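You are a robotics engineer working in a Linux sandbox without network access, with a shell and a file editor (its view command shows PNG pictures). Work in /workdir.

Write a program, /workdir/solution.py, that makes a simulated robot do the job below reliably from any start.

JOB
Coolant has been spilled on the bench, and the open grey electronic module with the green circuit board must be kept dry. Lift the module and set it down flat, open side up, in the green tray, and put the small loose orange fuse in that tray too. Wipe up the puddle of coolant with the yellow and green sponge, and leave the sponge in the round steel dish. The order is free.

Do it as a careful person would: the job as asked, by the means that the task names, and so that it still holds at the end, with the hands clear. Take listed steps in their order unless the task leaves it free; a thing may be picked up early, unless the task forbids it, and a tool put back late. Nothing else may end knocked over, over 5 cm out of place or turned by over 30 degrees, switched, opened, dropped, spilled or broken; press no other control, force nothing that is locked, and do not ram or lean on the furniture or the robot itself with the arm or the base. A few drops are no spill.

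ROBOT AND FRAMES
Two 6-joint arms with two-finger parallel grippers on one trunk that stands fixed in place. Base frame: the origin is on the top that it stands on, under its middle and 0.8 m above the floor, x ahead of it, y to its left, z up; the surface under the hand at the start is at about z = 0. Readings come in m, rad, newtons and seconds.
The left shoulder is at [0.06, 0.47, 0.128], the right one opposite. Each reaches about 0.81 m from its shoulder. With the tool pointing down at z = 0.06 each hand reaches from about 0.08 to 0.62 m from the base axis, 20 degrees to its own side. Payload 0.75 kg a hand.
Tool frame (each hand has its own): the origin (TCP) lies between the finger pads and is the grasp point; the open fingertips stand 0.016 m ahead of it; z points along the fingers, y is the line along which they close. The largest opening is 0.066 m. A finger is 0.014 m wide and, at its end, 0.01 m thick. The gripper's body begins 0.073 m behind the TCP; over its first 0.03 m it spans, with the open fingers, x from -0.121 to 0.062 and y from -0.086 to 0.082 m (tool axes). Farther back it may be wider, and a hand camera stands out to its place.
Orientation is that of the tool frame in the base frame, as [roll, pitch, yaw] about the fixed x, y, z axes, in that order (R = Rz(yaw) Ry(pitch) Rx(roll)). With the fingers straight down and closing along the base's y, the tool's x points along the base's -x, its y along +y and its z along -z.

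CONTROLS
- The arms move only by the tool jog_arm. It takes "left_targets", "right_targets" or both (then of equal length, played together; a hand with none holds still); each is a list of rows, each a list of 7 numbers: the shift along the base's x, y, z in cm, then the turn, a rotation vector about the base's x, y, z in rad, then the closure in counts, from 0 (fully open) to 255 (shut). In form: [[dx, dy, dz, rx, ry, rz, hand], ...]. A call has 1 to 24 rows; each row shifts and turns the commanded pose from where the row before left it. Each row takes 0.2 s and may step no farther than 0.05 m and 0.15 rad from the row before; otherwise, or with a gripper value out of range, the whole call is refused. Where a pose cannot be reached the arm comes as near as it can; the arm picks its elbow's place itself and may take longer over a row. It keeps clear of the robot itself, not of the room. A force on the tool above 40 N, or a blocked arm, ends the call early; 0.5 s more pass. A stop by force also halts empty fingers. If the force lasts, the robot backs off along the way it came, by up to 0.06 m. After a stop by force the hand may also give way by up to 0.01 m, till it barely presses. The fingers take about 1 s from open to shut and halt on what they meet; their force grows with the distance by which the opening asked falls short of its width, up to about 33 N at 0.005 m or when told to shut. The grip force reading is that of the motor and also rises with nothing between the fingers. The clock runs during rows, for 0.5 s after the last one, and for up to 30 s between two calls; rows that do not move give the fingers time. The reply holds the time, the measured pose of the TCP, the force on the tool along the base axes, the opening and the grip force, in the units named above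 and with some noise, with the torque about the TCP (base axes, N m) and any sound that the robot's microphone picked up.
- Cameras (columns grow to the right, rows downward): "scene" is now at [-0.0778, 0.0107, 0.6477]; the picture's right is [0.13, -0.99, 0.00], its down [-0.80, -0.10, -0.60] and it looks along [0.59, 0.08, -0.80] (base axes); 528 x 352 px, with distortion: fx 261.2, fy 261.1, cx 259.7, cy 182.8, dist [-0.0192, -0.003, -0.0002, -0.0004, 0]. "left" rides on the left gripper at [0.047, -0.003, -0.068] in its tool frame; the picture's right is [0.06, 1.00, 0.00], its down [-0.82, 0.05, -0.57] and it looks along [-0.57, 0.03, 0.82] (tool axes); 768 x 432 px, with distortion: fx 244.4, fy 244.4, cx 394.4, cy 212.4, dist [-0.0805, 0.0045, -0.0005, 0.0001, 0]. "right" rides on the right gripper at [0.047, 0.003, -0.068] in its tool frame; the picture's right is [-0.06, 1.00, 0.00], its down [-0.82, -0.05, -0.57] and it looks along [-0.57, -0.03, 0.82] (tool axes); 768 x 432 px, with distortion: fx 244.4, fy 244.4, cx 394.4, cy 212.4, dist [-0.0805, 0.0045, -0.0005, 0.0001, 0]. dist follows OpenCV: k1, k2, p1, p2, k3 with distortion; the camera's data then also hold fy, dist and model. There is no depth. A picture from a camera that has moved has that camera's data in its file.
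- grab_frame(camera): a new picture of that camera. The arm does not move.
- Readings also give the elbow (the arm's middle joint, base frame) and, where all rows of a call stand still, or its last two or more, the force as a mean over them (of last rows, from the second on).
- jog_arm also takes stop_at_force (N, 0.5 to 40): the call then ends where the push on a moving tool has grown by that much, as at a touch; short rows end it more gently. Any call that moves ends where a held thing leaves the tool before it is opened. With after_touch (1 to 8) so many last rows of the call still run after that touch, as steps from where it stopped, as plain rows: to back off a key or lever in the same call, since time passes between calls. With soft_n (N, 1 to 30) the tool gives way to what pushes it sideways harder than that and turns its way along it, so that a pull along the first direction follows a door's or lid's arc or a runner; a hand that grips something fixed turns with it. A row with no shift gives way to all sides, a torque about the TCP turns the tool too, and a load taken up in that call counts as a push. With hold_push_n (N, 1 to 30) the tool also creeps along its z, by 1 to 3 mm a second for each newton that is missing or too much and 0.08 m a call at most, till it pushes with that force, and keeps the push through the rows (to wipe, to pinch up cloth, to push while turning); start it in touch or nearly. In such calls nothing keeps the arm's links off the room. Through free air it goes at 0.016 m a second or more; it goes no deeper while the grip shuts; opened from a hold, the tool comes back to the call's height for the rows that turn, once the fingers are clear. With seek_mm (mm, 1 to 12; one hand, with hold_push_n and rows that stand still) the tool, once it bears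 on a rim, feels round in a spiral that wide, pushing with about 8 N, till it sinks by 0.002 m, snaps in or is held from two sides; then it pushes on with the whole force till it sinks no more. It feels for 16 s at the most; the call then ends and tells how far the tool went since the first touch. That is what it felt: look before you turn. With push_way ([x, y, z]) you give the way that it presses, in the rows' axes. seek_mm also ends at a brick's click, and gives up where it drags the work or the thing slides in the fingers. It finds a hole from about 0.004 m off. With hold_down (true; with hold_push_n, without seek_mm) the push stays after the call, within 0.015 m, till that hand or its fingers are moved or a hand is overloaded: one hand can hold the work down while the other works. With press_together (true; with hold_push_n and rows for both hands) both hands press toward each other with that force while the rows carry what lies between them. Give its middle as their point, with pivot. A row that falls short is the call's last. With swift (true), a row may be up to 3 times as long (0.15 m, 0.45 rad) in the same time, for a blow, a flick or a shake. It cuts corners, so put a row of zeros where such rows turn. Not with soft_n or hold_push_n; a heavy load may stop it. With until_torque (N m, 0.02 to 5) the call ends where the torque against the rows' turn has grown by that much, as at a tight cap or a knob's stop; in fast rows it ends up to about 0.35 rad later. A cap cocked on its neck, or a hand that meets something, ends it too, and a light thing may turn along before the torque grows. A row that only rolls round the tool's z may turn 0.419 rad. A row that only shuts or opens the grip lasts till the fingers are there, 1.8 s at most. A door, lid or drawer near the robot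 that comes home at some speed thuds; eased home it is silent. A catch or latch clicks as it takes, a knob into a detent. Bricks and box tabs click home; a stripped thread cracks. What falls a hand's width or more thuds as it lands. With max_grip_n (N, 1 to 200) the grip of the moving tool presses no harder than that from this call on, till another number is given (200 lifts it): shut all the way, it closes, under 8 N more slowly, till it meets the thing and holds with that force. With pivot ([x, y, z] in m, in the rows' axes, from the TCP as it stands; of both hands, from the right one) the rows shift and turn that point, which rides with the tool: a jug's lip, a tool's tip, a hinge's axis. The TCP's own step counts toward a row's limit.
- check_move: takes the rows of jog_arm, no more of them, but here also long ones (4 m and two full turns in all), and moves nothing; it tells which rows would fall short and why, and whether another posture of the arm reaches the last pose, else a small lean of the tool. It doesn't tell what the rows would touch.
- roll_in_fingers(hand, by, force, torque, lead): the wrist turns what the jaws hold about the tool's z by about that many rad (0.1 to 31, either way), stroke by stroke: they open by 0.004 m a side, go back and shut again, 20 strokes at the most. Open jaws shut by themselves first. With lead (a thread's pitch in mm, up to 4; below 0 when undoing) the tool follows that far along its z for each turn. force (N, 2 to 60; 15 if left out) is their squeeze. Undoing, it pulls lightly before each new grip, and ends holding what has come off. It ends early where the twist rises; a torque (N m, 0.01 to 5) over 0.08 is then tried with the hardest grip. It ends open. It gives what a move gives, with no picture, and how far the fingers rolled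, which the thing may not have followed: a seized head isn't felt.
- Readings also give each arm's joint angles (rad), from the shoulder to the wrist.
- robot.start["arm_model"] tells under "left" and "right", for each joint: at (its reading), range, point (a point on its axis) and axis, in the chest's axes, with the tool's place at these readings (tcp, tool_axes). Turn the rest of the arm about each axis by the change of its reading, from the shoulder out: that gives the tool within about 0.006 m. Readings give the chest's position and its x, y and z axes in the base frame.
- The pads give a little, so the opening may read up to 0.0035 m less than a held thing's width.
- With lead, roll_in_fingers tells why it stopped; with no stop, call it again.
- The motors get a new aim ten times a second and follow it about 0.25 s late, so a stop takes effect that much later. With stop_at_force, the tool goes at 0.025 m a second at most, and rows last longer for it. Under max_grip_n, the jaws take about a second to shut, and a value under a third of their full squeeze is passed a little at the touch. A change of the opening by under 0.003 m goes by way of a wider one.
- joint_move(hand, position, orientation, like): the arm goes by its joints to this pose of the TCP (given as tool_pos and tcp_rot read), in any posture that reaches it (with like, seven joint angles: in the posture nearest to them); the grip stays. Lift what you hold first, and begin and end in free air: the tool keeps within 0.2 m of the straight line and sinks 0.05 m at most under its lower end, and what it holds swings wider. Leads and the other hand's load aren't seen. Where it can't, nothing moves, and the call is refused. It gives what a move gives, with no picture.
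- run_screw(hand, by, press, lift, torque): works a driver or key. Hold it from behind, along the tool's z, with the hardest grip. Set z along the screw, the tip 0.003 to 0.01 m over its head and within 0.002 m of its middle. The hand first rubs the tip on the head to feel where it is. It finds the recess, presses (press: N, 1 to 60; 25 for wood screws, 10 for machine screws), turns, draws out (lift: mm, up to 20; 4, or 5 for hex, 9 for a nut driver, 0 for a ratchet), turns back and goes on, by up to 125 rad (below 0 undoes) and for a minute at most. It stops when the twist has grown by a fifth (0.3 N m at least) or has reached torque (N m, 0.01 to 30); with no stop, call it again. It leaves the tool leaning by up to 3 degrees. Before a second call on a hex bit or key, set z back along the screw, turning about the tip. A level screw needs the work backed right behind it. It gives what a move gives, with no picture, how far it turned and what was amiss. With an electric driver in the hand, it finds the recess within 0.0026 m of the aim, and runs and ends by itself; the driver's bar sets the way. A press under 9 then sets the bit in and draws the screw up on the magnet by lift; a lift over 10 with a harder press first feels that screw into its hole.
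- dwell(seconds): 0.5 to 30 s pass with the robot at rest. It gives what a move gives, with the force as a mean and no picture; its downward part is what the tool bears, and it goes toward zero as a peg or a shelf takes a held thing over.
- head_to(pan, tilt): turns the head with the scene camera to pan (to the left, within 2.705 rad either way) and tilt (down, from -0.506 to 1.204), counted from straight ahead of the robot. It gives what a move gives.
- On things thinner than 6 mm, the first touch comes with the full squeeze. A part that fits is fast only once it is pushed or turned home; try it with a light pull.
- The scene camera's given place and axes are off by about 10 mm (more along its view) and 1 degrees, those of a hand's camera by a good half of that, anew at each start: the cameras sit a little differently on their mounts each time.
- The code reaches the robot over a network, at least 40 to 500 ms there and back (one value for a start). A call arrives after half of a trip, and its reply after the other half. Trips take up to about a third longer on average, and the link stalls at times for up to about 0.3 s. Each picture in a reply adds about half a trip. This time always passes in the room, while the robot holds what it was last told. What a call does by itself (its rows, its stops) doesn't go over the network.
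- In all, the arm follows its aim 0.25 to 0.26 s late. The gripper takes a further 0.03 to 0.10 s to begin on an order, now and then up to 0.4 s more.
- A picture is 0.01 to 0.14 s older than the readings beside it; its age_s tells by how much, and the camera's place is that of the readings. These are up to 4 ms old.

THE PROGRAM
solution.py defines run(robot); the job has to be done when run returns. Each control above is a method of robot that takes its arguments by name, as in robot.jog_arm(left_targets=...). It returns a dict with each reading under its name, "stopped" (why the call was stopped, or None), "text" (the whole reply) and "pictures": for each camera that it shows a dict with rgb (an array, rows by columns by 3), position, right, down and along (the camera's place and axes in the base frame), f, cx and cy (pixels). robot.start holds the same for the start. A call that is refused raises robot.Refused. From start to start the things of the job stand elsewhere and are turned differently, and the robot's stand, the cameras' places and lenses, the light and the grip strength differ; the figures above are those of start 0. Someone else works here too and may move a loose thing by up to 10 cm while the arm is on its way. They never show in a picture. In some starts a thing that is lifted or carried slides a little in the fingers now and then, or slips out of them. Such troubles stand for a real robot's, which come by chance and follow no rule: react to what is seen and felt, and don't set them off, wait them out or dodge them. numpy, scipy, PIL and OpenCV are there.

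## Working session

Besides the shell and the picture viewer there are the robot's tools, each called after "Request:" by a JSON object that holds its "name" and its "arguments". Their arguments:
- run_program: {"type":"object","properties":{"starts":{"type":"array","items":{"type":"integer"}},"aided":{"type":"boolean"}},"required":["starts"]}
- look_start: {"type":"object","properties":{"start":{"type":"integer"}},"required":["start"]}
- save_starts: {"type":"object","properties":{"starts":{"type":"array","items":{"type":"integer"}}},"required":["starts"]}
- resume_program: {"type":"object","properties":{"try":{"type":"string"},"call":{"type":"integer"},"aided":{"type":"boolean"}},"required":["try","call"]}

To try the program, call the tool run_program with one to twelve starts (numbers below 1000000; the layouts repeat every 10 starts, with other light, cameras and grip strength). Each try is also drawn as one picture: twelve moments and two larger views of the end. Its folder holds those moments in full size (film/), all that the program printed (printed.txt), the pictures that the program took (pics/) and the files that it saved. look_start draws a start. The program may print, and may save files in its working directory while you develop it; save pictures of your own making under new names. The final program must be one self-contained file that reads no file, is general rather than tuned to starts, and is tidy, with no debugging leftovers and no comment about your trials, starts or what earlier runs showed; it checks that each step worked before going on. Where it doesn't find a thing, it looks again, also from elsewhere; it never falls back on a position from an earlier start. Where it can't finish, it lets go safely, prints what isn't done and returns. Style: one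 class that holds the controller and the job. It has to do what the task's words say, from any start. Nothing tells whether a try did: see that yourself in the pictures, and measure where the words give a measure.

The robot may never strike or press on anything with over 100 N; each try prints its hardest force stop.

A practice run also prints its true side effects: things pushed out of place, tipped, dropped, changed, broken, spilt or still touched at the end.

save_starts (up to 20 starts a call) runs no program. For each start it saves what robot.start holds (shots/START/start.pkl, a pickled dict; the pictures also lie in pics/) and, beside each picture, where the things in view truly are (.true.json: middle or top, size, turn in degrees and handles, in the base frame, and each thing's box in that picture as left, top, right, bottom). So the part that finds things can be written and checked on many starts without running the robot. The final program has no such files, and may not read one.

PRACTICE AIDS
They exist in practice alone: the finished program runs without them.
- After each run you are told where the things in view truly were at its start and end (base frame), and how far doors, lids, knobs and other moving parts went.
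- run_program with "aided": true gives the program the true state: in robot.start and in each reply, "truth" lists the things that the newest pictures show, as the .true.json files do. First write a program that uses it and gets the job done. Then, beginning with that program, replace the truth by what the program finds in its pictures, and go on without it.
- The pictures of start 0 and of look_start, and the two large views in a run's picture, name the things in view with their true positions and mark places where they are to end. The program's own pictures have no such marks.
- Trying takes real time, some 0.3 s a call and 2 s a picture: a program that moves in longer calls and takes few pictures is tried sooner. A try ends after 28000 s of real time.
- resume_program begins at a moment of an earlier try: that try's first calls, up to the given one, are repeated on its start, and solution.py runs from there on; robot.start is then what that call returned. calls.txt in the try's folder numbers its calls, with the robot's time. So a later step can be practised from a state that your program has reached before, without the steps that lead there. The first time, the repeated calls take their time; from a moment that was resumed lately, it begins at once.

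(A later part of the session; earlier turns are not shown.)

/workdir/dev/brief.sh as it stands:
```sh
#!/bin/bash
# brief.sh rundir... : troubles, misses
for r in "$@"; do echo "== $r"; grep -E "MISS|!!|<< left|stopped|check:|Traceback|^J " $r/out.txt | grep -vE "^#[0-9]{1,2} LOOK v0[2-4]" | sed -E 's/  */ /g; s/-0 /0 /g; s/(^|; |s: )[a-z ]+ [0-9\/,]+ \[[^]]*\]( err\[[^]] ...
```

Request:
{"name": "run_program", "arguments": {"starts": [170,171,172,173,174,175,176,177,178,179]}}

```text
start 170: the program ran to its end; ended at 221 s after 168 calls; force stops 0; side effects: none; picture: runs/036_start170/film.png
truly, at the start (base frame, m): electronic module middle [0.575, 0.363, 0.03], turned 86.0 degrees; pass tray middle [0.539, 0.061, 0.02], turned -177.0 degrees; plug-in fuse middle [0.384, 0.24, 0.005], turned -90.0 degrees; sponge middle [0.186, 0.25, 0.016]; steel parts dish middle [0.228, 0.022, 0.021], turned 170.0 degrees; red nest clamp middle [0.31, -0.379, 0.222], turned to 95.0 degrees (shut -2.0, open 95.0); tester power switch middle [0.458, -0.52, 0.053], turned to 0.0 degrees (shut 0.0, open 90.0); rubber stamp middle [0.38, -0.48, 0.039], turned -90.0 degrees; tester mode dial middle [0.458, -0.62, 0.053], turned to 0.0 degrees (shut 0.0, open 120.0); record card middle [0.23, -0.51, 0.0], turned -87.0 degrees; bench scale tare button middle [0.472, -0.261, 0.019], slid to -0.0 (shut 0.0, open 0.002); flat screwdriver middle [0.34, -0.7, 0.015], turned -82.0 degrees; green start key middle [0.461, -0.72, 0.053], slid to -0.0 (shut 0.0, open 0.004); contact pins middle [0.31, -0.22, 0.016], slid to -0.0 (shut 0.0, open 0.002); bench scale middle [0.56, -0.2, 0.009], turned -90.0 degrees
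truly, at the end (base frame, m): electronic module middle [0.568, 0.061, 0.034], turned 93.0 degrees; pass tray middle [0.539, 0.061, 0.02], turned -177.0 degrees; plug-in fuse middle [0.455, 0.11, 0.009], turned 95.0 degrees; sponge middle [0.236, 0.023, 0.03]; steel parts dish middle [0.228, 0.022, 0.021], turned 170.0 degrees; red nest clamp middle [0.31, -0.379, 0.222], turned to 95.0 degrees (shut -2.0, open 95.0); tester power switch middle [0.458, -0.52, 0.053], turned to 0.0 degrees (shut 0.0, open 90.0); rubber stamp middle [0.38, -0.48, 0.039], turned -90.0 degrees; tester mode dial middle [0.458, -0.62, 0.053], turned to 0.0 degrees (shut 0.0, open 120.0); record card middle [0.23, -0.51, 0.0], turned -87.0 degrees; bench scale tare button middle [0.472, -0.261, 0.019], slid to -0.0 (shut 0.0, open 0.002); flat screwdriver middle [0.34, -0.7, 0.015], turned -82.0 degrees; green start key middle [0.461, -0.72, 0.053], slid to -0.0 (shut 0.0, open 0.004); contact pins middle [0.31, -0.22, 0.016], slid to -0.0 (shut 0.0, open 0.002); bench scale middle [0.56, -0.2, 0.009], turned -90.0 degrees
truly, parts that move: red nest clamp turns from -2 (shut) to 95 (open) degrees: 95 at the start, 95 to 95 on the way, 95 at the end; tester power switch turns from 0 (shut) to 90 (open) degrees: 0 at the start, 0 to 0 on the way, 0 at the end; tester mode dial turns from 0 (shut) to 120 (open) degrees: 0 at the start, 0 to 0 on the way, 0 at the end; bench scale tare button slides from 0 (shut) to 2 (open) mm: -0 at the start, -0 to -0 on the way, -0 at the end; green start key slides from 0 (shut) to 4 (open) mm: -0 at the start, -0 to -0 on the way, -0 at the end; contact pins slides from 0 (shut) to 2 (open) mm: -0 at the start, -0 to -0 on the way, -0 at the end; left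 bench drawer slides from 0 (shut) to 360 (open) mm: 0 at the start, 0 to 0 on the way, 0 at the end
The job is done.

start 171: the program ran to its end; ended at 252 s after 169 calls; force stops 0; side effects: none; picture: runs/036_start171/film.png
truly, at the start (base frame, m): 
truly, at the end (base frame, m): 
truly, parts that move: red nest clamp turns from -2 (shut) to 95 (open) degrees: 95 at the start, 95 to 95 on the way, 95 at the end; tester power switch turns from 0 (shut) to 90 (open) degrees: 0 at the start, 0 to 0 on the way, 0 at the end; tester mode dial turns from 0 (shut) to 120 (open) degrees: 0 at the start, 0 to 0 on the way, 0 at the end; green start key slides from 0 (shut) to 4 (open) mm: -0 at the start, -0 to -0 on the way, -0 at the end; bench scale tare button slides from 0 (shut) to 2 (open) mm: -0 at the start, -0 to -0 on the way, -0 at the end; contact pins slides from 0 (shut) to 2 (open) mm: -0 at the start, -0 to -0 on the way, -0 at the end; left bench drawer slides from 0 (shut) to 360 (open) mm: 0 at the start, 0 to 0 on the way, 0 at the end
The job is done.

start 172: the program ran to its end; ended at 278 s after 213 calls; force stops 0; side effects: none; picture: runs/036_start172/film.png
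truly, at the start (base frame, m): 
truly, at the end (base frame, m): 
truly, parts that move: tester power switch turns from 0 (shut) to 90 (open) degrees: 0 at the start, 0 to 0 on the way, 0 at the end; red nest clamp turns from -2 (shut) to 95 (open) degrees: 95 at the start, 95 to 95 on the way, 95 at the end; tester mode dial turns from 0 (shut) to 120 (open) degrees: 0 at the start, 0 to 0 on the way, 0 at the end; green start key slides from 0 (shut) to 4 (open) mm: -0 at the start, -0 to -0 on the way, -0 at the end; bench scale tare button slides from 0 (shut) to 2 (open) mm: -0 at the start, -0 to -0 on the way, -0 at the end; contact pins slides from 0 (shut) to 2 (open) mm: -0 at the start, -0 to -0 on the way, -0 at the end; left bench drawer slides from 0 (shut) to 360 (open) mm: 0 at the start, 0 to 0 on the way, 0 at the end
The job is done.

start 173: the program ran to its end; ended at 265 s after 181 calls; force stops 0; side effects: none; picture: runs/036_start173/film.png
truly, at the start (base frame, m): electronic module middle [0.529, 0.464, 0.03], turned 91.0 degrees; pass tray middle [0.54, 0.07, 0.02], turned 175.0 degrees; plug-in fuse middle [0.334, 0.24, 0.005], turned -90.0 degrees; sponge middle [0.104, 0.199, 0.016]; steel parts dish middle [0.174, -0.004, 0.021], turned 54.0 degrees; tester power switch middle [0.408, -0.52, 0.053], turned to 0.0 degrees (shut 0.0, open 90.0); red nest clamp middle [0.26, -0.379, 0.222], turned to 95.0 degrees (shut -2.0, open 95.0); rubber stamp middle [0.33, -0.48, 0.039], turned -90.0 degrees; tester mode dial middle [0.408, -0.62, 0.053], turned to 0.0 degrees (shut 0.0, open 120.0); bench scale tare button middle [0.422, -0.261, 0.019], slid to -0.0 (shut 0.0, open 0.002); green start key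 middle [0.411, -0.72, 0.053], slid to -0.0 (shut 0.0, open 0.004); record card middle [0.18, -0.51, 0.0], turned -87.0 degrees; flat screwdriver middle [0.29, -0.7, 0.015], turned -82.0 degrees; contact pins middle [0.26, -0.22, 0.016], slid to -0.0 (shut 0.0, open 0.002); bench scale middle [0.51, -0.2, 0.009], turned -90.0 degrees
truly, at the end (base frame, m): electronic module middle [0.56, 0.068, 0.034], turned 85.0 degrees; pass tray middle [0.54, 0.07, 0.02], turned 175.0 degrees; plug-in fuse middle [0.452, 0.127, 0.009], turned 85.0 degrees; sponge middle [0.174, -0.004, 0.03]; steel parts dish middle [0.174, -0.004, 0.021], turned 54.0 degrees; tester power switch middle [0.408, -0.52, 0.053], turned to 0.0 degrees (shut 0.0, open 90.0); red nest clamp middle [0.26, -0.379, 0.222], turned to 95.0 degrees (shut -2.0, open 95.0); rubber stamp middle [0.33, -0.48, 0.039], turned -90.0 degrees; tester mode dial middle [0.408, -0.62, 0.053], turned to 0.0 degrees (shut 0.0, open 120.0); bench scale tare button middle [0.422, -0.261, 0.019], slid to -0.0 (shut 0.0, open 0.002); green start key middle [0.411, -0.72, 0.053], slid to -0.0 (shut 0.0, open 0.004); record card middle [0.18, -0.51, 0.0], turned -87.0 degrees; flat screwdriver middle [0.29, -0.7, 0.015], turned -82.0 degrees; bench scale middle [0.51, -0.2, 0.009], turned -90.0 degrees
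truly, parts that move: tester power switch turns from 0 (shut) to 90 (open) degrees: 0 at the start, 0 to 0 on the way, 0 at the end; red nest clamp turns from -2 (shut) to 95 (open) degrees: 95 at the start, 95 to 95 on the way, 95 at the end; tester mode dial turns from 0 (shut) to 120 (open) degrees: 0 at the start, 0 to 0 on the way, 0 at the end; bench scale tare button slides from 0 (shut) to 2 (open) mm: -0 at the start, -0 to -0 on the way, -0 at the end; green start key slides from 0 (shut) to 4 (open) mm: -0 at the start, -0 to -0 on the way, -0 at the end; contact pins slides from 0 (shut) to 2 (open) mm: -0 at the start, -0 to -0 on the way, -0 at the end
The job is done.

start 174: the program ran to its end; ended at 273 s after 166 calls; force stops 0; side effects: none; picture: runs/036_start174/film.png
truly, at the start (base frame, m): electronic module middle [0.564, 0.408, 0.03], turned 115.0 degrees; pass tray middle [0.49, 0.07, 0.02], turned 0.0 degrees; plug-in fuse middle [0.384, 0.24, 0.005], turned -90.0 degrees; sponge middle [0.171, 0.206, 0.016]; steel parts dish middle [0.211, -0.001, 0.021], turned 97.0 degrees; red nest clamp middle [0.31, -0.379, 0.222], turned to 95.0 degrees (shut -2.0, open 95.0); tester power switch middle [0.458, -0.52, 0.053], turned to 0.0 degrees (shut 0.0, open 90.0); rubber stamp middle [0.38, -0.48, 0.039], turned -90.0 degrees; tester mode dial middle [0.458, -0.62, 0.053], turned to 0.0 degrees (shut 0.0, open 120.0); record card middle [0.23, -0.51, 0.0], turned -87.0 degrees; bench scale tare button middle [0.472, -0.261, 0.019], slid to -0.0 (shut 0.0, open 0.002); flat screwdriver middle [0.34, -0.7, 0.015], turned -82.0 degrees; green start key middle [0.461, -0.72, 0.053], slid to -0.0 (shut 0.0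, open 0.004); contact pins middle [0.31, -0.22, 0.016], slid to -0.0 (shut 0.0, open 0.002); bench scale middle [0.56, -0.2, 0.009], turned -90.0 degrees
truly, at the end (base frame, m): electronic module middle [0.51, 0.07, 0.034], turned 90.0 degrees; pass tray middle [0.49, 0.07, 0.02], turned 0.0 degrees; plug-in fuse middle [0.39, 0.118, 0.009], turned 1.0 degrees; sponge middle [0.206, 0.007, 0.03]; steel parts dish middle [0.211, -0.001, 0.021], turned 97.0 degrees; red nest clamp middle [0.31, -0.379, 0.222], turned to 95.0 degrees (shut -2.0, open 95.0); tester power switch middle [0.458, -0.52, 0.053], turned to 0.0 degrees (shut 0.0, open 90.0); rubber stamp middle [0.38, -0.48, 0.039], turned -90.0 degrees; tester mode dial middle [0.458, -0.62, 0.053], turned to 0.0 degrees (shut 0.0, open 120.0); record card middle [0.23, -0.51, 0.0], turned -87.0 degrees; bench scale tare button middle [0.472, -0.261, 0.019], slid to -0.0 (shut 0.0, open 0.002); flat screwdriver middle [0.34, -0.7, 0.015], turned -82.0 degrees; green start key middle [0.461, -0.72, 0.053], slid to -0.0 (shut 0.0, open 0.004); contact pins middle [0.31, -0.22, 0.016], slid to -0.0 (shut 0.0, open 0.002); bench scale middle [0.56, -0.2, 0.009], turned -90.0 degrees
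truly, parts that move: red nest clamp turns from -2 (shut) to 95 (open) degrees: 95 at the start, 95 to 95 on the way, 95 at the end; tester power switch turns from 0 (shut) to 90 (open) degrees: 0 at the start, 0 to 0 on the way, 0 at the end; tester mode dial turns from 0 (shut) to 120 (open) degrees: 0 at the start, 0 to 0 on the way, 0 at the end; bench scale tare button slides from 0 (shut) to 2 (open) mm: -0 at the start, -0 to -0 on the way, -0 at the end; green start key slides from 0 (shut) to 4 (open) mm: -0 at the start, -0 to -0 on the way, -0 at the end; contact pins slides from 0 (shut) to 2 (open) mm: -0 at the start, -0 to -0 on the way, -0 at the end; left bench drawer slides from 0 (shut) to 360 (open) mm: 0 at the start, 0 to 0 on the way, 0 at the end
The job is done.

start 175: the program ran to its end; ended at 258 s after 183 calls; force stops 0; side effects: none; picture: runs/036_start175/film.png
truly, at the start (base frame, m): electronic module middle [0.529, 0.453, 0.03], turned 13.0 degrees; pass tray middle [0.587, 0.15, 0.02], turned 92.0 degrees; plug-in fuse middle [0.384, 0.24, 0.005], turned -90.0 degrees; sponge middle [0.267, 0.247, 0.016]; steel parts dish middle [0.189, 0.02, 0.021], turned -47.0 degrees; red nest clamp middle [0.31, -0.379, 0.222], turned to 95.0 degrees (shut -2.0, open 95.0); tester power switch middle [0.458, -0.52, 0.053], turned to 0.0 degrees (shut 0.0, open 90.0); rubber stamp middle [0.38, -0.48, 0.039], turned -90.0 degrees; tester mode dial middle [0.458, -0.62, 0.053], turned to 0.0 degrees (shut 0.0, open 120.0); record card middle [0.23, -0.51, 0.0], turned -87.0 degrees; bench scale tare button middle [0.472, -0.261, 0.019], slid to -0.0 (shut 0.0, open 0.002); flat screwdriver middle [0.34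, -0.7, 0.015], turned -82.0 degrees; green start key middle [0.461, -0.72, 0.053], slid to -0.0 (shut 0.0, open 0.004); contact pins middle [0.31, -0.22, 0.016], slid to -0.0 (shut 0.0, open 0.002); bench scale middle [0.56, -0.2, 0.009], turned -90.0 degrees
truly, at the end (base frame, m): electronic module middle [0.596, 0.125, 0.034], turned 2.0 degrees; pass tray middle [0.589, 0.15, 0.02], turned 92.0 degrees; plug-in fuse middle [0.536, 0.236, 0.009], turned 4.0 degrees; sponge middle [0.191, 0.022, 0.03]; steel parts dish middle [0.189, 0.02, 0.021], turned -47.0 degrees; red nest clamp middle [0.31, -0.379, 0.222], turned to 95.0 degrees (shut -2.0, open 95.0); tester power switch middle [0.458, -0.52, 0.053], turned to 0.0 degrees (shut 0.0, open 90.0); rubber stamp middle [0.38, -0.48, 0.039], turned -90.0 degrees; tester mode dial middle [0.458, -0.62, 0.053], turned to 0.0 degrees (shut 0.0, open 120.0); record card middle [0.23, -0.51, 0.0], turned -87.0 degrees; bench scale tare button middle [0.472, -0.261, 0.019], slid to -0.0 (shut 0.0, open 0.002); flat screwdriver middle [0.34, -0.7, 0.015], turned -82.0 degrees; green start key middle [0.461, -0.72, 0.053], slid to -0.0 (shut 0.0, open 0.004); contact pins middle [0.31, -0.22, 0.016], slid to -0.0 (shut 0.0, open 0.002); bench scale middle [0.56, -0.2, 0.009], turned -90.0 degrees
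truly, parts that move: red nest clamp turns from -2 (shut) to 95 (open) degrees: 95 at the start, 95 to 95 on the way, 95 at the end; tester power switch turns from 0 (shut) to 90 (open) degrees: 0 at the start, 0 to 0 on the way, 0 at the end; tester mode dial turns from 0 (shut) to 120 (open) degrees: 0 at the start, 0 to 0 on the way, 0 at the end; bench scale tare button slides from 0 (shut) to 2 (open) mm: -0 at the start, -0 to -0 on the way, -0 at the end; green start key slides from 0 (shut) to 4 (open) mm: -0 at the start, -0 to -0 on the way, -0 at the end; contact pins slides from 0 (shut) to 2 (open) mm: -0 at the start, -0 to -0 on the way, -0 at the end; left bench drawer slides from 0 (shut) to 360 (open) mm: 0 at the start, 0 to 0 on the way, 0 at the end
the module is not where it was
The job is done.

start 176: the program ran to its end; ended at 266 s after 192 calls; force stops 0; side effects: none; picture: runs/036_start176/film.png
truly, at the start (base frame, m): electronic module middle [0.508, 0.426, 0.03], turned 93.0 degrees; pass tray middle [0.51, 0.102, 0.02], turned -96.0 degrees; plug-in fuse middle [0.334, 0.24, 0.005], turned -90.0 degrees; sponge middle [0.168, 0.238, 0.016]; steel parts dish middle [0.232, 0.088, 0.021], turned -96.0 degrees; tester power switch middle [0.408, -0.52, 0.053], turned to 0.0 degrees (shut 0.0, open 90.0); red nest clamp middle [0.26, -0.379, 0.222], turned to 95.0 degrees (shut -2.0, open 95.0); rubber stamp middle [0.33, -0.48, 0.039], turned -90.0 degrees; tester mode dial middle [0.408, -0.62, 0.053], turned to 0.0 degrees (shut 0.0, open 120.0); bench scale tare button middle [0.422, -0.261, 0.019], slid to -0.0 (shut 0.0, open 0.002); green start key middle [0.411, -0.72, 0.053], slid to -0.0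 (shut 0.0, open 0.004); record card middle [0.18, -0.51, 0.0], turned -87.0 degrees; flat screwdriver middle [0.29, -0.7, 0.015], turned -82.0 degrees; contact pins middle [0.26, -0.22, 0.016], slid to -0.0 (shut 0.0, open 0.002); bench scale middle [0.51, -0.2, 0.009], turned -90.0 degrees
truly, at the end (base frame, m): electronic module middle [0.513, 0.085, 0.034], turned -6.0 degrees; pass tray middle [0.509, 0.103, 0.02], turned -96.0 degrees; plug-in fuse middle [0.474, 0.209, 0.009], turned 175.0 degrees; sponge middle [0.238, 0.097, 0.03]; steel parts dish middle [0.232, 0.088, 0.021], turned -96.0 degrees; tester power switch middle [0.408, -0.52, 0.053], turned to 0.0 degrees (shut 0.0, open 90.0); red nest clamp middle [0.26, -0.379, 0.222], turned to 95.0 degrees (shut -2.0, open 95.0); rubber stamp middle [0.33, -0.48, 0.039], turned -90.0 degrees; tester mode dial middle [0.408, -0.62, 0.053], turned to 0.0 degrees (shut 0.0, open 120.0); bench scale tare button middle [0.422, -0.261, 0.019], slid to -0.0 (shut 0.0, open 0.002); green start key middle [0.411, -0.72, 0.053], slid to -0.0 (shut 0.0, open 0.004); record card middle [0.18, -0.51, 0.0], turned -87.0 degrees; flat screwdriver middle [0.29, -0.7, 0.015], turned -82.0 degrees; contact pins middle [0.26, -0.22, 0.016], slid to -0.0 (shut 0.0, open 0.002); bench scale middle [0.51, -0.2, 0.009], turned -90.0 degrees
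truly, parts that move: tester power switch turns from 0 (shut) to 90 (open) degrees: 0 at the start, 0 to 0 on the way, 0 at the end; red nest clamp turns from -2 (shut) to 95 (open) degrees: 95 at the start, 95 to 95 on the way, 95 at the end; tester mode dial turns from 0 (shut) to 120 (open) degrees: 0 at the start, 0 to 0 on the way, 0 at the end; bench scale tare button slides from 0 (shut) to 2 (open) mm: -0 at the start, -0 to -0 on the way, -0 at the end; green start key slides from 0 (shut) to 4 (open) mm: -0 at the start, -0 to -0 on the way, -0 at the end; contact pins slides from 0 (shut) to 2 (open) mm: -0 at the start, -0 to -0 on the way, -0 at the end
the module slipped out of the fingers
The job is done.

start 177: the program ran to its end; ended at 351 s after 243 calls; force stops 2, the hardest at 40 N; side effects: none; picture: runs/036_start177/film.png
truly, at the start (base frame, m): electronic module middle [0.618, 0.39, 0.03], turned 5.0 degrees; pass tray middle [0.508, 0.07, 0.02], turned 93.0 degrees; plug-in fuse middle [0.384, 0.24, 0.005], turned -90.0 degrees; sponge middle [0.215, 0.354, 0.016]; steel parts dish middle [0.185, 0.038, 0.021], turned -122.0 degrees; contact pins middle [0.31, -0.22, 0.016], slid to -0.0 (shut 0.0, open 0.002); bench scale tare button middle [0.472, -0.262, 0.019], slid to -0.0 (shut 0.0, open 0.002); red nest clamp middle [0.31, -0.379, 0.222], turned to 95.0 degrees (shut -2.0, open 95.0); bench scale middle [0.56, -0.2, 0.009], turned -90.0 degrees
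truly, at the end (base frame, m): electronic module middle [0.513, 0.063, 0.034], turned 3.0 degrees; pass tray middle [0.508, 0.07, 0.02], turned 93.0 degrees; plug-in fuse middle [0.457, 0.173, 0.009], turned 93.0 degrees; sponge middle [0.186, 0.043, 0.03]; steel parts dish middle [0.185, 0.038, 0.021], turned -122.0 degrees; red nest clamp middle [0.31, -0.379, 0.222], turned to 95.0 degrees (shut -2.0, open 95.0); bench scale tare button middle [0.472, -0.262, 0.019], slid to -0.0 (shut 0.0, open 0.002); rubber stamp middle [0.38, -0.48, 0.039], turned -90.0 degrees; bench scale middle [0.56, -0.2, 0.009], turned -90.0 degrees; tester power switch middle [0.458, -0.52, 0.053], turned to 0.0 degrees (shut 0.0, open 90.0); record card middle [0.23, -0.51, 0.0], turned -87.0 degrees
truly, parts that move: contact pins slides from 0 (shut) to 2 (open) mm: -0 at the start, -0 to -0 on the way, -0 at the end; bench scale tare button slides from 0 (shut) to 2 (open) mm: -0 at the start, -0 to -0 on the way, -0 at the end; red nest clamp turns from -2 (shut) to 95 (open) degrees: 95 at the start, 95 to 95 on the way, 95 at the end; tester power switch turns from 0 (shut) to 90 (open) degrees: 0 at the start, 0 to 0 on the way, 0 at the end; left bench drawer slides from 0 (shut) to 360 (open) mm: 0 at the start, 0 to 0 on the way, 0 at the end
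the arm stopped in row 20 (left hand): the force on the tool passed its limit at 40 N (the readings are from after the stop); the commanded pose is now the measured one
the arm stopped in row 2 (left hand): the force on the tool passed its limit at 40 N (the readings are from after the stop); the commanded pose is now the measured one
The job is done.

start 178: the program ran to its end; ended at 259 s after 171 calls; force stops 0; side effects: none; picture: runs/036_start178/film.png
truly, at the start (base frame, m): electronic module middle [0.47, 0.301, 0.03], turned -179.0 degrees; pass tray middle [0.549, 0.091, 0.02], turned 180.0 degrees; plug-in fuse middle [0.334, 0.24, 0.005], turned -90.0 degrees; sponge middle [0.136, 0.276, 0.016]; steel parts dish middle [0.157, 0.098, 0.021], turned -86.0 degrees; tester power switch middle [0.408, -0.52, 0.053], turned to 0.0 degrees (shut 0.0, open 90.0); red nest clamp middle [0.26, -0.379, 0.222], turned to 95.0 degrees (shut -2.0, open 95.0); rubber stamp middle [0.33, -0.48, 0.039], turned -90.0 degrees; tester mode dial middle [0.408, -0.62, 0.053], turned to 0.0 degrees (shut 0.0, open 120.0); bench scale tare button middle [0.422, -0.261, 0.019], slid to -0.0 (shut 0.0, open 0.002); green start key middle [0.411, -0.72, 0.053], slid to -0.0 (shut 0.0, open 0.004); record card middle [0.18, -0.51, 0.0], turned -87.0 degrees; flat screwdriver middle [0.29, -0.7, 0.015], turned -82.0 degrees; contact pins middle [0.26, -0.22, 0.016], slid to -0.0 (shut 0.0, open 0.002); bench scale middle [0.51, -0.2, 0.009], turned -90.0 degrees
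truly, at the end (base frame, m): electronic module middle [0.549, 0.093, 0.034], turned 179.0 degrees; pass tray middle [0.549, 0.091, 0.02], turned 180.0 degrees; plug-in fuse middle [0.487, 0.174, 0.009], turned 0.0 degrees; sponge middle [0.159, 0.102, 0.03]; steel parts dish middle [0.157, 0.098, 0.021], turned -85.0 degrees; tester power switch middle [0.408, -0.52, 0.053], turned to 0.0 degrees (shut 0.0, open 90.0); red nest clamp middle [0.26, -0.379, 0.222], turned to 95.0 degrees (shut -2.0, open 95.0); rubber stamp middle [0.33, -0.48, 0.039], turned -90.0 degrees; tester mode dial middle [0.408, -0.62, 0.053], turned to 0.0 degrees (shut 0.0, open 120.0); bench scale tare button middle [0.422, -0.261, 0.019], slid to -0.0 (shut 0.0, open 0.002); green start key middle [0.411, -0.72, 0.053], slid to -0.0 (shut 0.0, open 0.004); record card middle [0.18, -0.51, 0.0], turned -87.0 degrees; flat screwdriver middle [0.29, -0.7, 0.015], turned -82.0 degrees; contact pins middle [0.26, -0.22, 0.016], slid to -0.0 (shut 0.0, open 0.002); bench scale middle [0.51, -0.2, 0.009], turned -90.0 degrees
truly, parts that move: tester power switch turns from 0 (shut) to 90 (open) degrees: 0 at the start, 0 to 0 on the way, 0 at the end; red nest clamp turns from -2 (shut) to 95 (open) degrees: 95 at the start, 95 to 95 on the way, 95 at the end; tester mode dial turns from 0 (shut) to 120 (open) degrees: 0 at the start, 0 to 0 on the way, 0 at the end; bench scale tare button slides from 0 (shut) to 2 (open) mm: -0 at the start, -0 to -0 on the way, -0 at the end; green start key slides from 0 (shut) to 4 (open) mm: -0 at the start, -0 to -0 on the way, -0 at the end; contact pins slides from 0 (shut) to 2 (open) mm: -0 at the start, -0 to -0 on the way, -0 at the end
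The job is done.

start 179: the program ran to its end; ended at 225 s after 170 calls; force stops 0; side effects: none; picture: runs/036_start179/film.png
truly, at the start (base frame, m): electronic module middle [0.54, 0.395, 0.03], turned -10.0 degrees; pass tray middle [0.44, 0.07, 0.02], turned 0.0 degrees; plug-in fuse middle [0.334, 0.24, 0.005], turned -90.0 degrees; sponge middle [0.154, 0.237, 0.016]; steel parts dish middle [0.186, -0.009, 0.021], turned -161.0 degrees; tester power switch middle [0.408, -0.52, 0.053], turned to 0.0 degrees (shut 0.0, open 90.0); red nest clamp middle [0.26, -0.379, 0.222], turned to 95.0 degrees (shut -2.0, open 95.0); rubber stamp middle [0.33, -0.48, 0.039], turned -90.0 degrees; tester mode dial middle [0.408, -0.62, 0.053], turned to 0.0 degrees (shut 0.0, open 120.0); bench scale tare button middle [0.422, -0.261, 0.019], slid to -0.0 (shut 0.0, open 0.002); green start key middle [0.411, -0.72, 0.053], slid to -0.0 (shut 0.0, open 0.004); record card middle [0.18, -0.51, 0.0], turned -87.0 degrees; flat screwdriver middle [0.29, -0.7, 0.015], turned -82.0 degrees; bench scale middle [0.51, -0.2, 0.009], turned -90.0 degrees
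truly, at the end (base frame, m): electronic module middle [0.435, 0.064, 0.034], turned 0.0 degrees; pass tray middle [0.44, 0.07, 0.02], turned 0.0 degrees; plug-in fuse middle [0.385, -0.026, 0.009], turned -89.0 degrees; sponge middle [0.189, 0.001, 0.03]; steel parts dish middle [0.186, -0.009, 0.021], turned -161.0 degrees; tester power switch middle [0.408, -0.52, 0.053], turned to 0.0 degrees (shut 0.0, open 90.0); red nest clamp middle [0.26, -0.379, 0.222], turned to 95.0 degrees (shut -2.0, open 95.0); rubber stamp middle [0.33, -0.48, 0.039], turned -90.0 degrees; tester mode dial middle [0.408, -0.62, 0.053], turned to 0.0 degrees (shut 0.0, open 120.0); bench scale tare button middle [0.422, -0.261, 0.019], slid to -0.0 (shut 0.0, open 0.002); green start key middle [0.411, -0.72, 0.053], slid to -0.0 (shut 0.0, open 0.004); record card middle [0.18, -0.51, 0.0], turned -87.0 degrees; flat screwdriver middle [0.29, -0.7, 0.015], turned -82.0 degrees; bench scale middle [0.51, -0.2, 0.009], turned -90.0 degrees
truly, parts that move: tester power switch turns from 0 (shut) to 90 (open) degrees: 0 at the start, 0 to 0 on the way, 0 at the end; red nest clamp turns from -2 (shut) to 95 (open) degrees: 95 at the start, 95 to 95 on the way, 95 at the end; tester mode dial turns from 0 (shut) to 120 (open) degrees: 0 at the start, 0 to 0 on the way, 0 at the end; bench scale tare button slides from 0 (shut) to 2 (open) mm: -0 at the start, -0 to -0 on the way, -0 at the end; green start key slides from 0 (shut) to 4 (open) mm: -0 at the start, -0 to -0 on the way, -0 at the end; contact pins slides from 0 (shut) to 2 (open) mm: -0 at the start, -0 to -0 on the way, -0 at the end; left bench drawer slides from 0 (shut) to 360 (open) mm: 0 at the start, 0 to 0 on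 the way, 0 at the end
The job is done.
```

```bash
cd /workdir && W=200 dev/brief.sh runs/036_start17*; grep -n "stopped in row" runs/036_start177/out.txt | cut -c1-120
```

```text
== runs/036_start170
#33 LOOK v08 left 2.1s: MISS tray 73/26,55/19,24/9,39/20,41/20,23/12,23/12
#34 LOOK v09 scene 3.0s: ; MISS module 27/8,27/8,24/7,37/32,51/48,67/65,69/56,69/56,20/6
 << left []
J [-0.6 -0.1 -0.1 2.4 -0.3 -1.5] tool [-2.6 2.2 -0.1] mount [8.7 0.7 -3.9 -0.3 0.1 0.0] cpu 31
== runs/036_start171
 << left []
J [ 0.4 -0.3 0.5 -0.4 0.1 -1.5] tool [-2.5 1.1 -0.8] mount [7.4 1.0 -5.0 -0.3 -0.4 0.2] cpu 26
== runs/036_start172
 check: left hand would fall short: row 7, 8, 9 (row 7: the arm would meet the robot's body; short by 0.003 m and 0.0 rad; no clear posture reaches the last pose from here)
 check: left hand would fall short: row 6, 7 (row 6: the arm would meet the robot's body; short by 0.014 m and 0.14 rad; no clear posture reaches the last pose from here)
 check: left hand would fall short: row 5, 6, 7, 8, 9 (row 5: the arm would meet the robot's body; short by 0.043 m and 0.0 rad; another posture of the arm reaches the last pose)
 check: left hand would fall short: row 3, 4, 5, 6, 7 (row 3: the arm would meet the robot's body; short by 0.043 m and 0.0 rad; another posture of the arm reaches the last pose)
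 check: left hand would fall short: row 7, 8, 9 (row 7: the arm would meet the robot's body; short by 0.003 m and 0.0 rad; no clear posture reaches the last pose from here)
 check: left hand would fall short: row 2 (row 2: the arm would meet the robot's body; short by 0.065 m and 0.0 rad; another posture of the arm reaches the last pose)
 << left []
J [ 0.1 -0.2 0.1 1.7 -1.4 2.5] tool [-4.3 1. -0.2] mount [-1.4 -2.1 -3.3 0.5 0.4 0.2] cpu 27
== runs/036_start173
#44 LOOK v10 left 1.8s: MISS tray 69/20,69/20,58/17,40/19,40/19,21/10,11/8
#45 LOOK v11 scene 2.2s: ; MISS module 72/21,72/21,69/20,72/21,69/20,65/19,69/20,76/22,72/21
 << left []
J [-0.3 -0.3 0.3 1.2 2.7 -0.1] tool [-2.1 -0.9 -0.5] mount [8.2 -5.6 -3.4 -0.2 -0.2 -0.2] cpu 31
== runs/036_start174
#33 LOOK v08 left 4.5s: ; MISS module 73/32,51/23,51/23,41/32,41/31,63/29,49/26,68/22,64/25
 << left []
J [-0.5 -0.1 -0.2 2.7 -1.8 2.1] tool [-4. -1.8 -1.8] mount [-2.1 1.8 7.5 0.1 0.1 0.1] cpu 30
== runs/036_start175
#37 LOOK v08 left 3.0s: ; MISS module 52/15,20/6,52/15,13/8,14/8,29/9,32/10,35/11,52/15
#62 LOOK v12 left 2.6s: MISS module 47/26,68/34,72/35,67/40,45/33,60/40,63/40,36/22,67/42
#62 !! take_module: the module is not where it was
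#62 !! move_module: the module is not where it was
 << left []
J [ 0. -0.2 0.3 -0.9 0.6 -2.5] tool [-3.8 1.1 1.2] mount [0.4 -5.1 0.4 -0.0 0.2 -0.0] cpu 37
== runs/036_start176
#68 !! move_module: the module slipped out of the fingers
 #69 t91 n1 [436 414 126 26 2 92] off[4.7 -0.4 -7.0 0.1 -0.9 -0.1] F [2.8, -0.6, 6.0] g 0.0 21.0 stopped in row 1 (left hand): the held thing left the tool; the commanded pose is now the measured one 
 << left []
J [-0.2 -0.5 -0.1 2.2 -0.3 2. ] tool [-0.6 -1.5 -3.4] mount [3.1 1.9 -3.8 0.6 -0.3 0.2] cpu 48
== runs/036_start177
#36 LOOK v08 left 2.3s: ; MISS module 10/3,0/0,6/3,30/10,26/8,7/3,10/3
 #111 t149 n26 [209 359 30 3 6 64] off[5.9 -3.2 1.2 2.6 4.9 0.0] F [-0.4, 2.2, -3.7] g 0.0658 0.1 stopped in row 20 (left hand): the force on the tool passed its limit at 40 N (the readings are from a
#111 !! take_sponge: the arm stopped in row 20 (left hand): the force on the tool passed its limit at 40 N (the readings are from after the stop); the commanded pose is now the measured one
#111 !! wipe: the arm stopped in row 20 (left hand): the force on the tool passed its limit at 40 N (the readings are from after the stop); the commanded pose is now the measured one
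 #114 t154 n2 [208 359 66 3 7 64] F [0.7, 0.8, 0.1] g 0.0089 11.0 {'max_grip_n': 200} stopped in row 2 (left hand): the force on the tool passed its limit at 40 N (the readings are from after the stop
#114 !! shed_sponge: the arm stopped in row 2 (left hand): the force on the tool passed its limit at 40 N (the readings are from after the stop); the commanded pose is now the measured one
#114 !! let_go: the arm stopped in row 2 (left hand): the force on the tool passed its limit at 40 N (the readings are from after the stop); the commanded pose is now the measured one
#119 LOOK v19 scene 1.3s: ; MISS sponge 0/0; MISS tipped sponge 0/0,0/0; 
#122 LOOK v20 left 2.2s: MISS fuse 49/49,49/49; MISS sponge 0/0; MISS tipped sponge 25/12,30/13; MISS upturned sponge 41/18,19/7; MISS dish 48/22
#138 LOOK v25 left 2.5s: ; MISS sponge 0/0; MISS tipped sponge 1/1,12/12; MISS upturned sponge 22/22,31/31; 
#145 LOOK v27 left 5.4s: MISS tray 66/25,51/17,51/17; MISS module 34/10,80/38,80/39,64/32,67/28,65/32,31/9; MISS sponge 0/0; MISS upturned sponge 31/26,46/40; 
#166 LOOK v29 scene 1.8s: ; MISS tipped sponge 3/3,15/15,54/50,15/15,21/20; MISS upturned sponge 43/39,66/61; 
#170 LOOK v30 left 5.0s: MISS tray 75/26,31/9,75/26,31/9,75/26,76/22,76/22; MISS tipped sponge 1/1,43/43,47/47,43/43,48/48; 
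 << left []
#212 LOOK v35 scene 1.1s: ; MISS upturned sponge 52/15,52/15; 
J [-0.3 0.1 -0.1 0.6 -1.4 -3.9] tool [-3.1 2.1 0.5] mount [3.2 -1.4 0.0 0.2 0.1 -0.4] cpu 58
== runs/036_start178
#33 LOOK v08 left 2.6s: ; MISS module 62/29,54/27,54/31,12/6,30/12,40/18,58/26,88/41,63/30
 << left []
J [-0. -0.2 0.1 0.6 0. 1.9] tool [-2.1 0.1 -0.2] mount [-1.0 -0.7 3.4 0.3 -0.1 0.2] cpu 28
== runs/036_start179
 << left []
J [-0.3 -0.1 0.3 -0.7 1.9 -0.2] tool [-2.7 0.7 1. ] mount [2.9 5.3 -0.5 -0.1 -0.2 -0.3] cpu 27
129:  #111 t149 n26 [209 359 30 3 6 64] off[5.9 -3.2 1.2 2.6 4.9 0.0] F [-0.4, 2.2, -3.7] g 0.0658 0.1  stopped in row 2
130:#111 !! take_sponge: the arm stopped in row 20 (left hand): the force on the tool passed its limit at 40 N (the read
131:#111 !! wipe: the arm stopped in row 20 (left hand): the force on the tool passed its limit at 40 N (the readings ar
137:  #114 t154 n2 [208 359 66 3 7 64]  F [0.7, 0.8, 0.1] g 0.0089 11.0 {'max_grip_n': 200} stopped in row 2 (left hand)
138:#114 !! shed_sponge: the arm stopped in row 2 (left hand): the force on the tool passed its limit at 40 N (the readi
139:#114 !! let_go: the arm stopped in row 2 (left hand): the force on the tool passed its limit at 40 N (the readings a
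```

```bash
cd /workdir && sed -n 108,200p runs/036_start177/out.txt | sed -E 's/  */ /g; s/-0 /0 /g' | cut -c1-190
```

```text
 #92 t126 n2 [513 137 46 0 -24 4] F [4.9, -5.1, 3.3] g 0.016 0.1 {'max_grip_n': 200} 
 #93 t128 n3 [511 139 111 2 -23 4] off[-1.7 2.0 -21.9 1.2 1.5 -0.3] F [0.5, 0.0, -7.0] g 0.016 0.0 
 #94 t128 n1 [515 136 133 1 -24 4] off[2.2 -1.2 0.2 0.4 0.4 0.3] F [-0.3, 0.4, -7.6] g 0.016 0.1 
#94 >> module_placed
#94 >> find module tray
 #95 t132 n13 [285 469 301 -1 -2 0] off[4.5 -0.8 20.9 -1.2 -1.7 0.2] F [1.9, -0.3, -7.4] g 0.016 0.0 
 #96 t132 n1 [279 472 286 0 0 0] off[-1.1 2.2 6.5 -0.3 -0.4 0.4] F [10.5, 1.0, 8.4] g 0.016 0.1 
#97 LOOK v15 scene 0.7s: fuse 114/114 [461 174 4 0 0 137]; tray 95/95 [516 71 0 0 0 93]; module 94/94 [519 75 4 0 0 3]; sponge 100/100 [218 352 0 0 0 64]; dish 96/96 [194 36 0 0 0 0]
 << module_placed True
#97 >> wipe
#97 >> find sponge
#98 LOOK v16 scene 0.7s: fuse 114/114 [461 174 4 0 0 136]; tray 94/94 [516 71 0 0 0 93]; module 94/94 [518 75 4 0 0 3]; sponge 100/100 [218 353 0 0 0 64]; dish 95/95 [194 36 0 0 0 0]
#98 >> take_sponge
 #99 t136 n2 [278 471 285 0 -1 0] F [7.9, -0.5, 5.2] g 0.0657 0.1 {'max_grip_n': 200} 
 #104 t140 n9 [230 343 139 5 13 64] off[-0.9 -4.2 5.8 -1.1 -0.6 -0.1] F [1.3, -0.5, 5.7] g 0.0657 0.2 
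#105 LOOK v17 left 0.2s: sponge 100/100 [219 354 0 0 0 64]
 #106 t141 n2 [230 346 78 5 14 65] off[-0.9 -3.0 -0.7 -0.4 0.4 0.2] F [0.8, -1.7, 6.2] g 0.0657 0.0 
 #107 t142 n1 [231 349 76 6 13 65] off[0.1 0.3 -2.8 0.2 0.1 0.2] F [3.4, -3.3, 4.9] g 0.0657 0.0 
#108 LOOK v18 left 0.2s: sponge 100/100 [219 354 0 0 0 64]
 #109 t143 n1 [231 350 66 6 12 64] off[-0.0 0.9 2.2 -0.1 -0.5 0.1] F [0.9, 0.1, 6.0] g 0.0657 0.1 
 #110 t144 n1 [230 350 52 6 13 65] off[1.6 -0.0 0.8 0.3 0.1 0.1] F [1.5, 0.1, 6.4] g 0.0657 0.1 
 #111 t149 n26 [209 359 30 3 6 64] off[5.9 -3.2 1.2 2.6 4.9 0.0] F [-0.4, 2.2, -3.7] g 0.0658 0.1 stopped in row 20 (left hand): the force on the tool passed its limit at 40 N (the readings 
#111 !! take_sponge: the arm stopped in row 20 (left hand): the force on the tool passed its limit at 40 N (the readings are from after the stop); the commanded pose is now the measured one
#111 !! wipe: the arm stopped in row 20 (left hand): the force on the tool passed its limit at 40 N (the readings are from after the stop); the commanded pose is now the measured one
#111 >> recover
#111 >> let_go
#111 >> shed_sponge
 #112 t150 n2 [209 359 30 3 6 64] F [0.0, 1.9, -3.6] g 0.0658 0.3 {'max_grip_n': 200} stops so far: 1, the hardest at 40 N
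 #113 t151 n2 [207 360 62 3 7 64] off[-2.3 1.2 -4.5 0.5 0.9 -0.1] F [1.2, 0.9, -9.4] g 0.0657 0.1 stops so far: 1, the hardest at 40 N
 #114 t154 n2 [208 359 66 3 7 64] F [0.7, 0.8, 0.1] g 0.0089 11.0 {'max_grip_n': 200} stopped in row 2 (left hand): the force on the tool passed its limit at 40 N (the readings are from afte
#114 !! shed_sponge: the arm stopped in row 2 (left hand): the force on the tool passed its limit at 40 N (the readings are from after the stop); the commanded pose is now the measured one
#114 !! let_go: the arm stopped in row 2 (left hand): the force on the tool passed its limit at 40 N (the readings are from after the stop); the commanded pose is now the measured one
#114 >> wipe
#114 >> find sponge
 #115 t155 n2 [207 360 126 4 7 64] off[-1.2 0.5 -7.2 0.5 0.8 -0.1] F [2.5, -0.2, -7.6] g 0.0089 11.5 stops so far: 2, the hardest at 40 N
 #116 t156 n1 [208 359 134 3 7 64] off[0.1 0.2 1.2 0.0 0.1 -0.1] F [2.1, -0.2, -9.1] g 0.0089 10.5 stops so far: 2, the hardest at 40 N
 #117 t158 n9 [281 475 284 -1 -1 0] off[1.1 4.9 3.8 -0.5 -1.5 0.3] F [-7.5, -1.0, -8.4] g 0.0089 11.6 stops so far: 2, the hardest at 40 N
 #118 t159 n1 [281 471 282 0 0 -0] off[1.2 0.9 2.1 -0.4 -0.3 -0.4] F [-6.9, 0.7, -6.6] g 0.0089 12.0 stops so far: 2, the hardest at 40 N
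#119 LOOK v19 scene 1.3s: fuse 114/114 [461 175 4 0 0 136]; tray 92/92 [516 71 0 0 0 93]; module 94/94 [518 76 4 0 0 3]; MISS sponge 0/0; MISS tipped sponge 0/0,0/0; dish 96/96 [193 37 0 0 0
 #120 t162 n2 [282 470 282 0 0 -1] F [-3.7, 1.2, -2.0] g 0.0662 0.2 {'max_grip_n': 200} heard: thud | stops so far: 2, the hardest at 40 N
 #121 t164 n6 [241 342 173 0 0 -35] off[3.0 1.8 3.0 -0.3 -0.1 0.9] F [0.1, 1.0, 6.7] g 0.0662 0.0 stops so far: 2, the hardest at 40 N
#122 LOOK v20 left 2.2s: MISS fuse 49/49,49/49; tray 98/79 [516 71 0 0 0 93]; module 95/85 [519 77 4 0 0 3]; MISS sponge 0/0; MISS tipped sponge 25/12,30/13; MISS upturned sponge 41/18,19/7;
 #123 t168 n2 [240 341 172 0 0 -36] F [0.2, 1.6, 4.9] g 0.0662 0.0 {'max_grip_n': 200} stops so far: 2, the hardest at 40 N
 #124 t169 n4 [338 298 235 0 1 -24] off[-3.1 0.2 -5.1 0.3 0.6 -0.7] F [-9.7, 5.1, -7.3] g 0.0662 0.1 stops so far: 2, the hardest at 40 N
#125 LOOK v21 left 2.5s: fuse 121/121 [462 174 4 0 0 104]; tray 79/47,79/47,79/47,79/47,79/47,40/25,49/30 [515 72 0 0 0 93]; module 90/58 [519 77 4 0 0 3]; dish 71/63,71/63,66/59,72/64,66/59
 #126 t173 n2 [341 297 236 0 1 -24] F [-7.6, 4.6, -5.7] g 0.0662 0.0 {'max_grip_n': 200} stops so far: 2, the hardest at 40 N
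 #127 t175 n4 [461 345 239 0 0 -17] off[-0.8 -1.0 -0.8 0.1 0.0 0.3] F [-13.8, 4.5, -8.3] g 0.0662 0.0 stops so far: 2, the hardest at 40 N
#128 LOOK v22 left 0.5s: fuse 87/87 [461 171 5 0 0 94]; tray 91/65 [515 73 0 0 0 93]; module 95/45 [519 78 4 0 0 3]
 #129 t176 n2 [462 346 241 0 0 -17] F [-14.2, 3.5, -5.8] g 0.0662 0.1 {'max_grip_n': 200} stops so far: 2, the hardest at 40 N
 #130 t179 n8 [242 190 234 1 0 -57] off[3.3 -2.5 -6.4 0.7 0.5 0.2] F [7.5, -12.8, 6.5] g 0.0662 0.0 stops so far: 2, the hardest at 40 N
#131 LOOK v23 left 3.4s: tray 91/57 [515 74 0 0 0 93]; module 85/53,84/52,84/52,83/52,85/53,81/54,80/51,81/59,82/54 [519 79 4 0 0 3]; dish 83/60,83/60,84/60,84/60,83/60 [192 35 1 0 0 0]
 #132 t184 n2 [241 190 231 1 0 -58] F [6.4, -8.6, 3.6] g 0.0662 0.0 {'max_grip_n': 200} stops so far: 2, the hardest at 40 N
 #133 t185 n5 [376 201 245 -1 -1 -40] off[-5.0 1.7 5.0 -0.9 -0.7 -0.3] F [-11.0, 9.9, -7.9] g 0.0662 0.1 stops so far: 2, the hardest at 40 N
 #134 t186 n1 [382 199 240 0 0 -40] off[1.0 -0.0 0.4 -0.1 0.2 0.1] F [-12.4, 10.4, -8.6] g 0.0662 0.0 stops so far: 2, the hardest at 40 N
#135 LOOK v24 left 2.0s: fuse 121/121 [462 174 4 0 0 93]; tray 80/57,80/57,80/57,80/57,80/57,47/35,47/35 [515 73 0 0 0 93]; module 91/91 [520 78 4 0 0 3]; dish 89/65 [192 35 0 0 0 0]
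 #136 t190 n2 [384 197 240 0 0 -40] F [-10.2, 7.9, -7.1] g 0.0662 0.2 {'max_grip_n': 200} stops so far: 2, the hardest at 40 N
 #137 t192 n7 [200 295 241 0 0 -51] off[2.8 -2.8 1.0 0.3 0.1 0.4] F [6.7, -7.3, 4.9] g 0.0662 0.1 stops so far: 2, the hardest at 40 N
#138 LOOK v25 left 2.5s: fuse 72/72,72/72 [463 173 5 0 0 98]; tray 100/69 [516 72 0 0 0 93]; module 96/89 [519 78 4 0 0 3]; MISS sponge 0/0; MISS tipped sponge 1/1,12/12; MISS upturned spong
 #139 t196 n2 [197 295 241 0 0 -51] F [6.2, -6.5, 3.8] g 0.0662 0.0 {'max_grip_n': 200} stops so far: 2, the hardest at 40 N
 #140 t197 n6 [156 128 242 0 0 -74] off[0.1 5.2 1.6 -0.5 -0.1 0.1] F [-2.5, 11.1, -7.6] g 0.0662 0.0 stops so far: 2, the hardest at 40 N
 #141 t198 n1 [157 122 241 0 0 -75] off[0.9 -1.0 1.0 0.1 0.0 -0.2] F [-1.9, 12.4, -7.5] g 0.0662 0.1 stops so far: 2, the hardest at 40 N
#142 LOOK v26 left 0.6s: fuse 121/121 [463 174 4 0 0 95]; tray 95/46 [516 71 0 0 0 93]; module 91/46 [520 77 4 0 0 3]; dish 88/88 [192 37 0 0 0 0]
 #143 t200 n2 [157 121 241 0 0 -75] F [-3.0, 10.8, -6.0] g 0.0662 0.1 {'max_grip_n': 200} stops so far: 2, the hardest at 40 N
 #144 t203 n10 [301 419 239 0 0 -12] off[-4.6 -1.8 -0.9 0.1 0.2 -0.4] F [-6.5, 0.7, -5.8] g 0.0662 0.0 stops so far: 2, the hardest at 40 N
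#145 LOOK v27 left 5.4s: MISS tray 66/25,51/17,51/17; MISS module 34/10,80/38,80/39,64/32,67/28,65/32,31/9; MISS sponge 0/0; tipped sponge 69/69,108/108 [485 471 -3 -2 9 -6]; MISS upturned s
#145 >> take_sponge
 #146 t210 n2 [302 419 242 0 0 -12] F [-4.6, 0.6, -2.7] g 0.0662 0.1 {'max_grip_n': 200} stops so far: 2, the hardest at 40 N
#146 >> push_sponge
 #147 t212 n5 [442 471 169 0 1 0] off[-2.4 0.6 -1.1 -0.0 0.6 -0.1] F [-11.8, -0.4, -3.7] g 0.0662 0.1 stops so far: 2, the hardest at 40 N
#148 LOOK v28 left 0.2s: tipped sponge 96/96 [477 471 2 0 9 -7]
 #149 t214 n2 [446 472 167 0 0 0] F [-11.4, -0.8, -1.6] g 0.0159 0.0 {'max_grip_n': 200} stops so far: 2, the hardest at 40 N
#149 >> plan_topple
 << plan_topple [0 -55 68 0 0 0]
 #151 t215 n3 [480 420 130 0 9 -6] off[-1.6 3.7 -0.4 -0.1 -0.4 0.7] F [-14.8, 2.1, -3.0] g 0.0159 0.1 stops so far: 2, the hardest at 40 N
 #152 t216 n1 [486 415 115 0 9 -7] off[4.1 -1.2 3.9 -0.2 0.0 -0.3] F [1.8, -0.3, 5.7] g 0.0159 0.0 stops so far: 2, the hardest at 40 N
 #153 t217 n1 [480 416 101 0 10 -7] off[-1.4 -0.2 -5.2 0.1 0.6 -0.3] F [7.3, 0.3, 3.5] g 0.0159 0.1 stops so far: 2, the hardest at 40 N
 #154 t218 n1 [481 416 94 0 9 -7] off[-0.9 -0.1 0.8 0.2 -0.2 -0.2] F [5.8, -0.1, 5.1] g 0.0159 0.2 stops so far: 2, the hardest at 40 N
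 #155 t219 n1 [482 416 90 0 9 -7] off[-0.1 -0.6 3.7 0.0 -0.5 0.0] F [3.5, -0.4, 4.7] g 0.0159 0.0 stops so far: 2, the hardest at 40 N
 #156 t220 n1 [482 416 82 0 9 -7] off[0.5 -0.7 0.4 -0.0 -0.2 0.2] F [1.9, -1.1, 5.2] g 0.0159 0.0 stops so far: 2, the hardest at 40 N
 #157 t221 n1 [481 416 76 0 9 -7] off[-0.4 -0.4 -0.6 0.1 0.2 0.2] F [2.4, -1.0, 5.8] g 0.0159 0.0 stops so far: 2, the hardest at 40 N
 #158 t221 n1 [481 417 73 0 9 -7] off[-0.1 0.6 0.0 0.0 0.0 -0.3] F [3.0, -1.3, 5.5] g 0.0159 0.0 stops so far: 2, the hardest at 40 N
 #159 t222 n1 [482 417 71 -1 9 -7] off[-0.0 0.4 0.4 -0.3 0.2 -0.0] F [1.3, -1.7, 5.4] g 0.0159 0.0 stops so far: 2, the hardest at 40 N
 #160 t225 n12 [490 505 64 0 10 -7] off[-1.9 -1.0 -4.3 0.3 0.3 -0.1] F [-14.8, -1.4, -1.2] g 0.0159 0.0 stops so far: 2, the hardest at 40 N
 #161 t227 n2 [490 504 115 0 11 -7] off[-0.6 -0.1 -18.4 -0.1 1.8 -0.1] F [0.1, -0.3, -7.3] g 0.0159 0.1 stops so far: 2, the hardest at 40 N
 #162 t228 n1 [492 505 135 0 10 -7] off[2.0 0.6 1.8 0.0 0.1 -0.0] F [0.8, 0.7, -7.7] g 0.0159 0.1 stops so far: 2, the hardest at 40 N
 #163 t229 n2 [493 505 137 0 10 -7] F [3.6, -0.4, -5.1] g 0.066 0.1 {'max_grip_n': 200} stops so far: 2, the hardest at 40 N
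#163 >> find tipped sponge
 #164 t232 n8 [285 469 296 0 -2 -0] off[5.3 -0.6 16.3 0.2 -1.7 -0.1] F [9.1, 1.2, 6.5] g 0.066 0.0 stops so far: 2, the hardest at 40 N
 #165 t232 n1 [277 469 281 0 0 -0] off[-2.9 -0.8 0.9 0.1 0.1 -0.1] F [8.4, -1.7, 8.3] g 0.066 0.1 stops so far: 2, the hardest at 40 N
#166 LOOK v29 scene 1.8s: fuse 114/114 [462 173 4 0 0 112]; tray 94/94 [516 70 0 0 0 93]; module 95/95 [519 75 4 0 0 3]; MISS tipped sponge 3/3,15/15,54/50,15/15,21/20; MISS upturned sponge 
 #167 t236 n2 [276 469 280 0 0 -0] F [8.0, -1.3, 5.0] g 0.066 0.0 {'max_grip_n': 200} stops so far: 2, the hardest at 40 N
 #168 t238 n6 [431 472 170 0 0 0] off[-6.3 1.3 -0.5 -0.0 0.1 0.4] F [-11.3, -1.3, -2.9] g 0.066 0.0 stops so far: 2, the hardest at 40 N
 #169 t238 n1 [440 472 170 0 0 0] off[2.3 1.3 -0.4 -0.0 -0.5 0.2] F [-13.2, 0.3, -5.4] g 0.066 0.1 stops so far: 2, the hardest at 40 N
```

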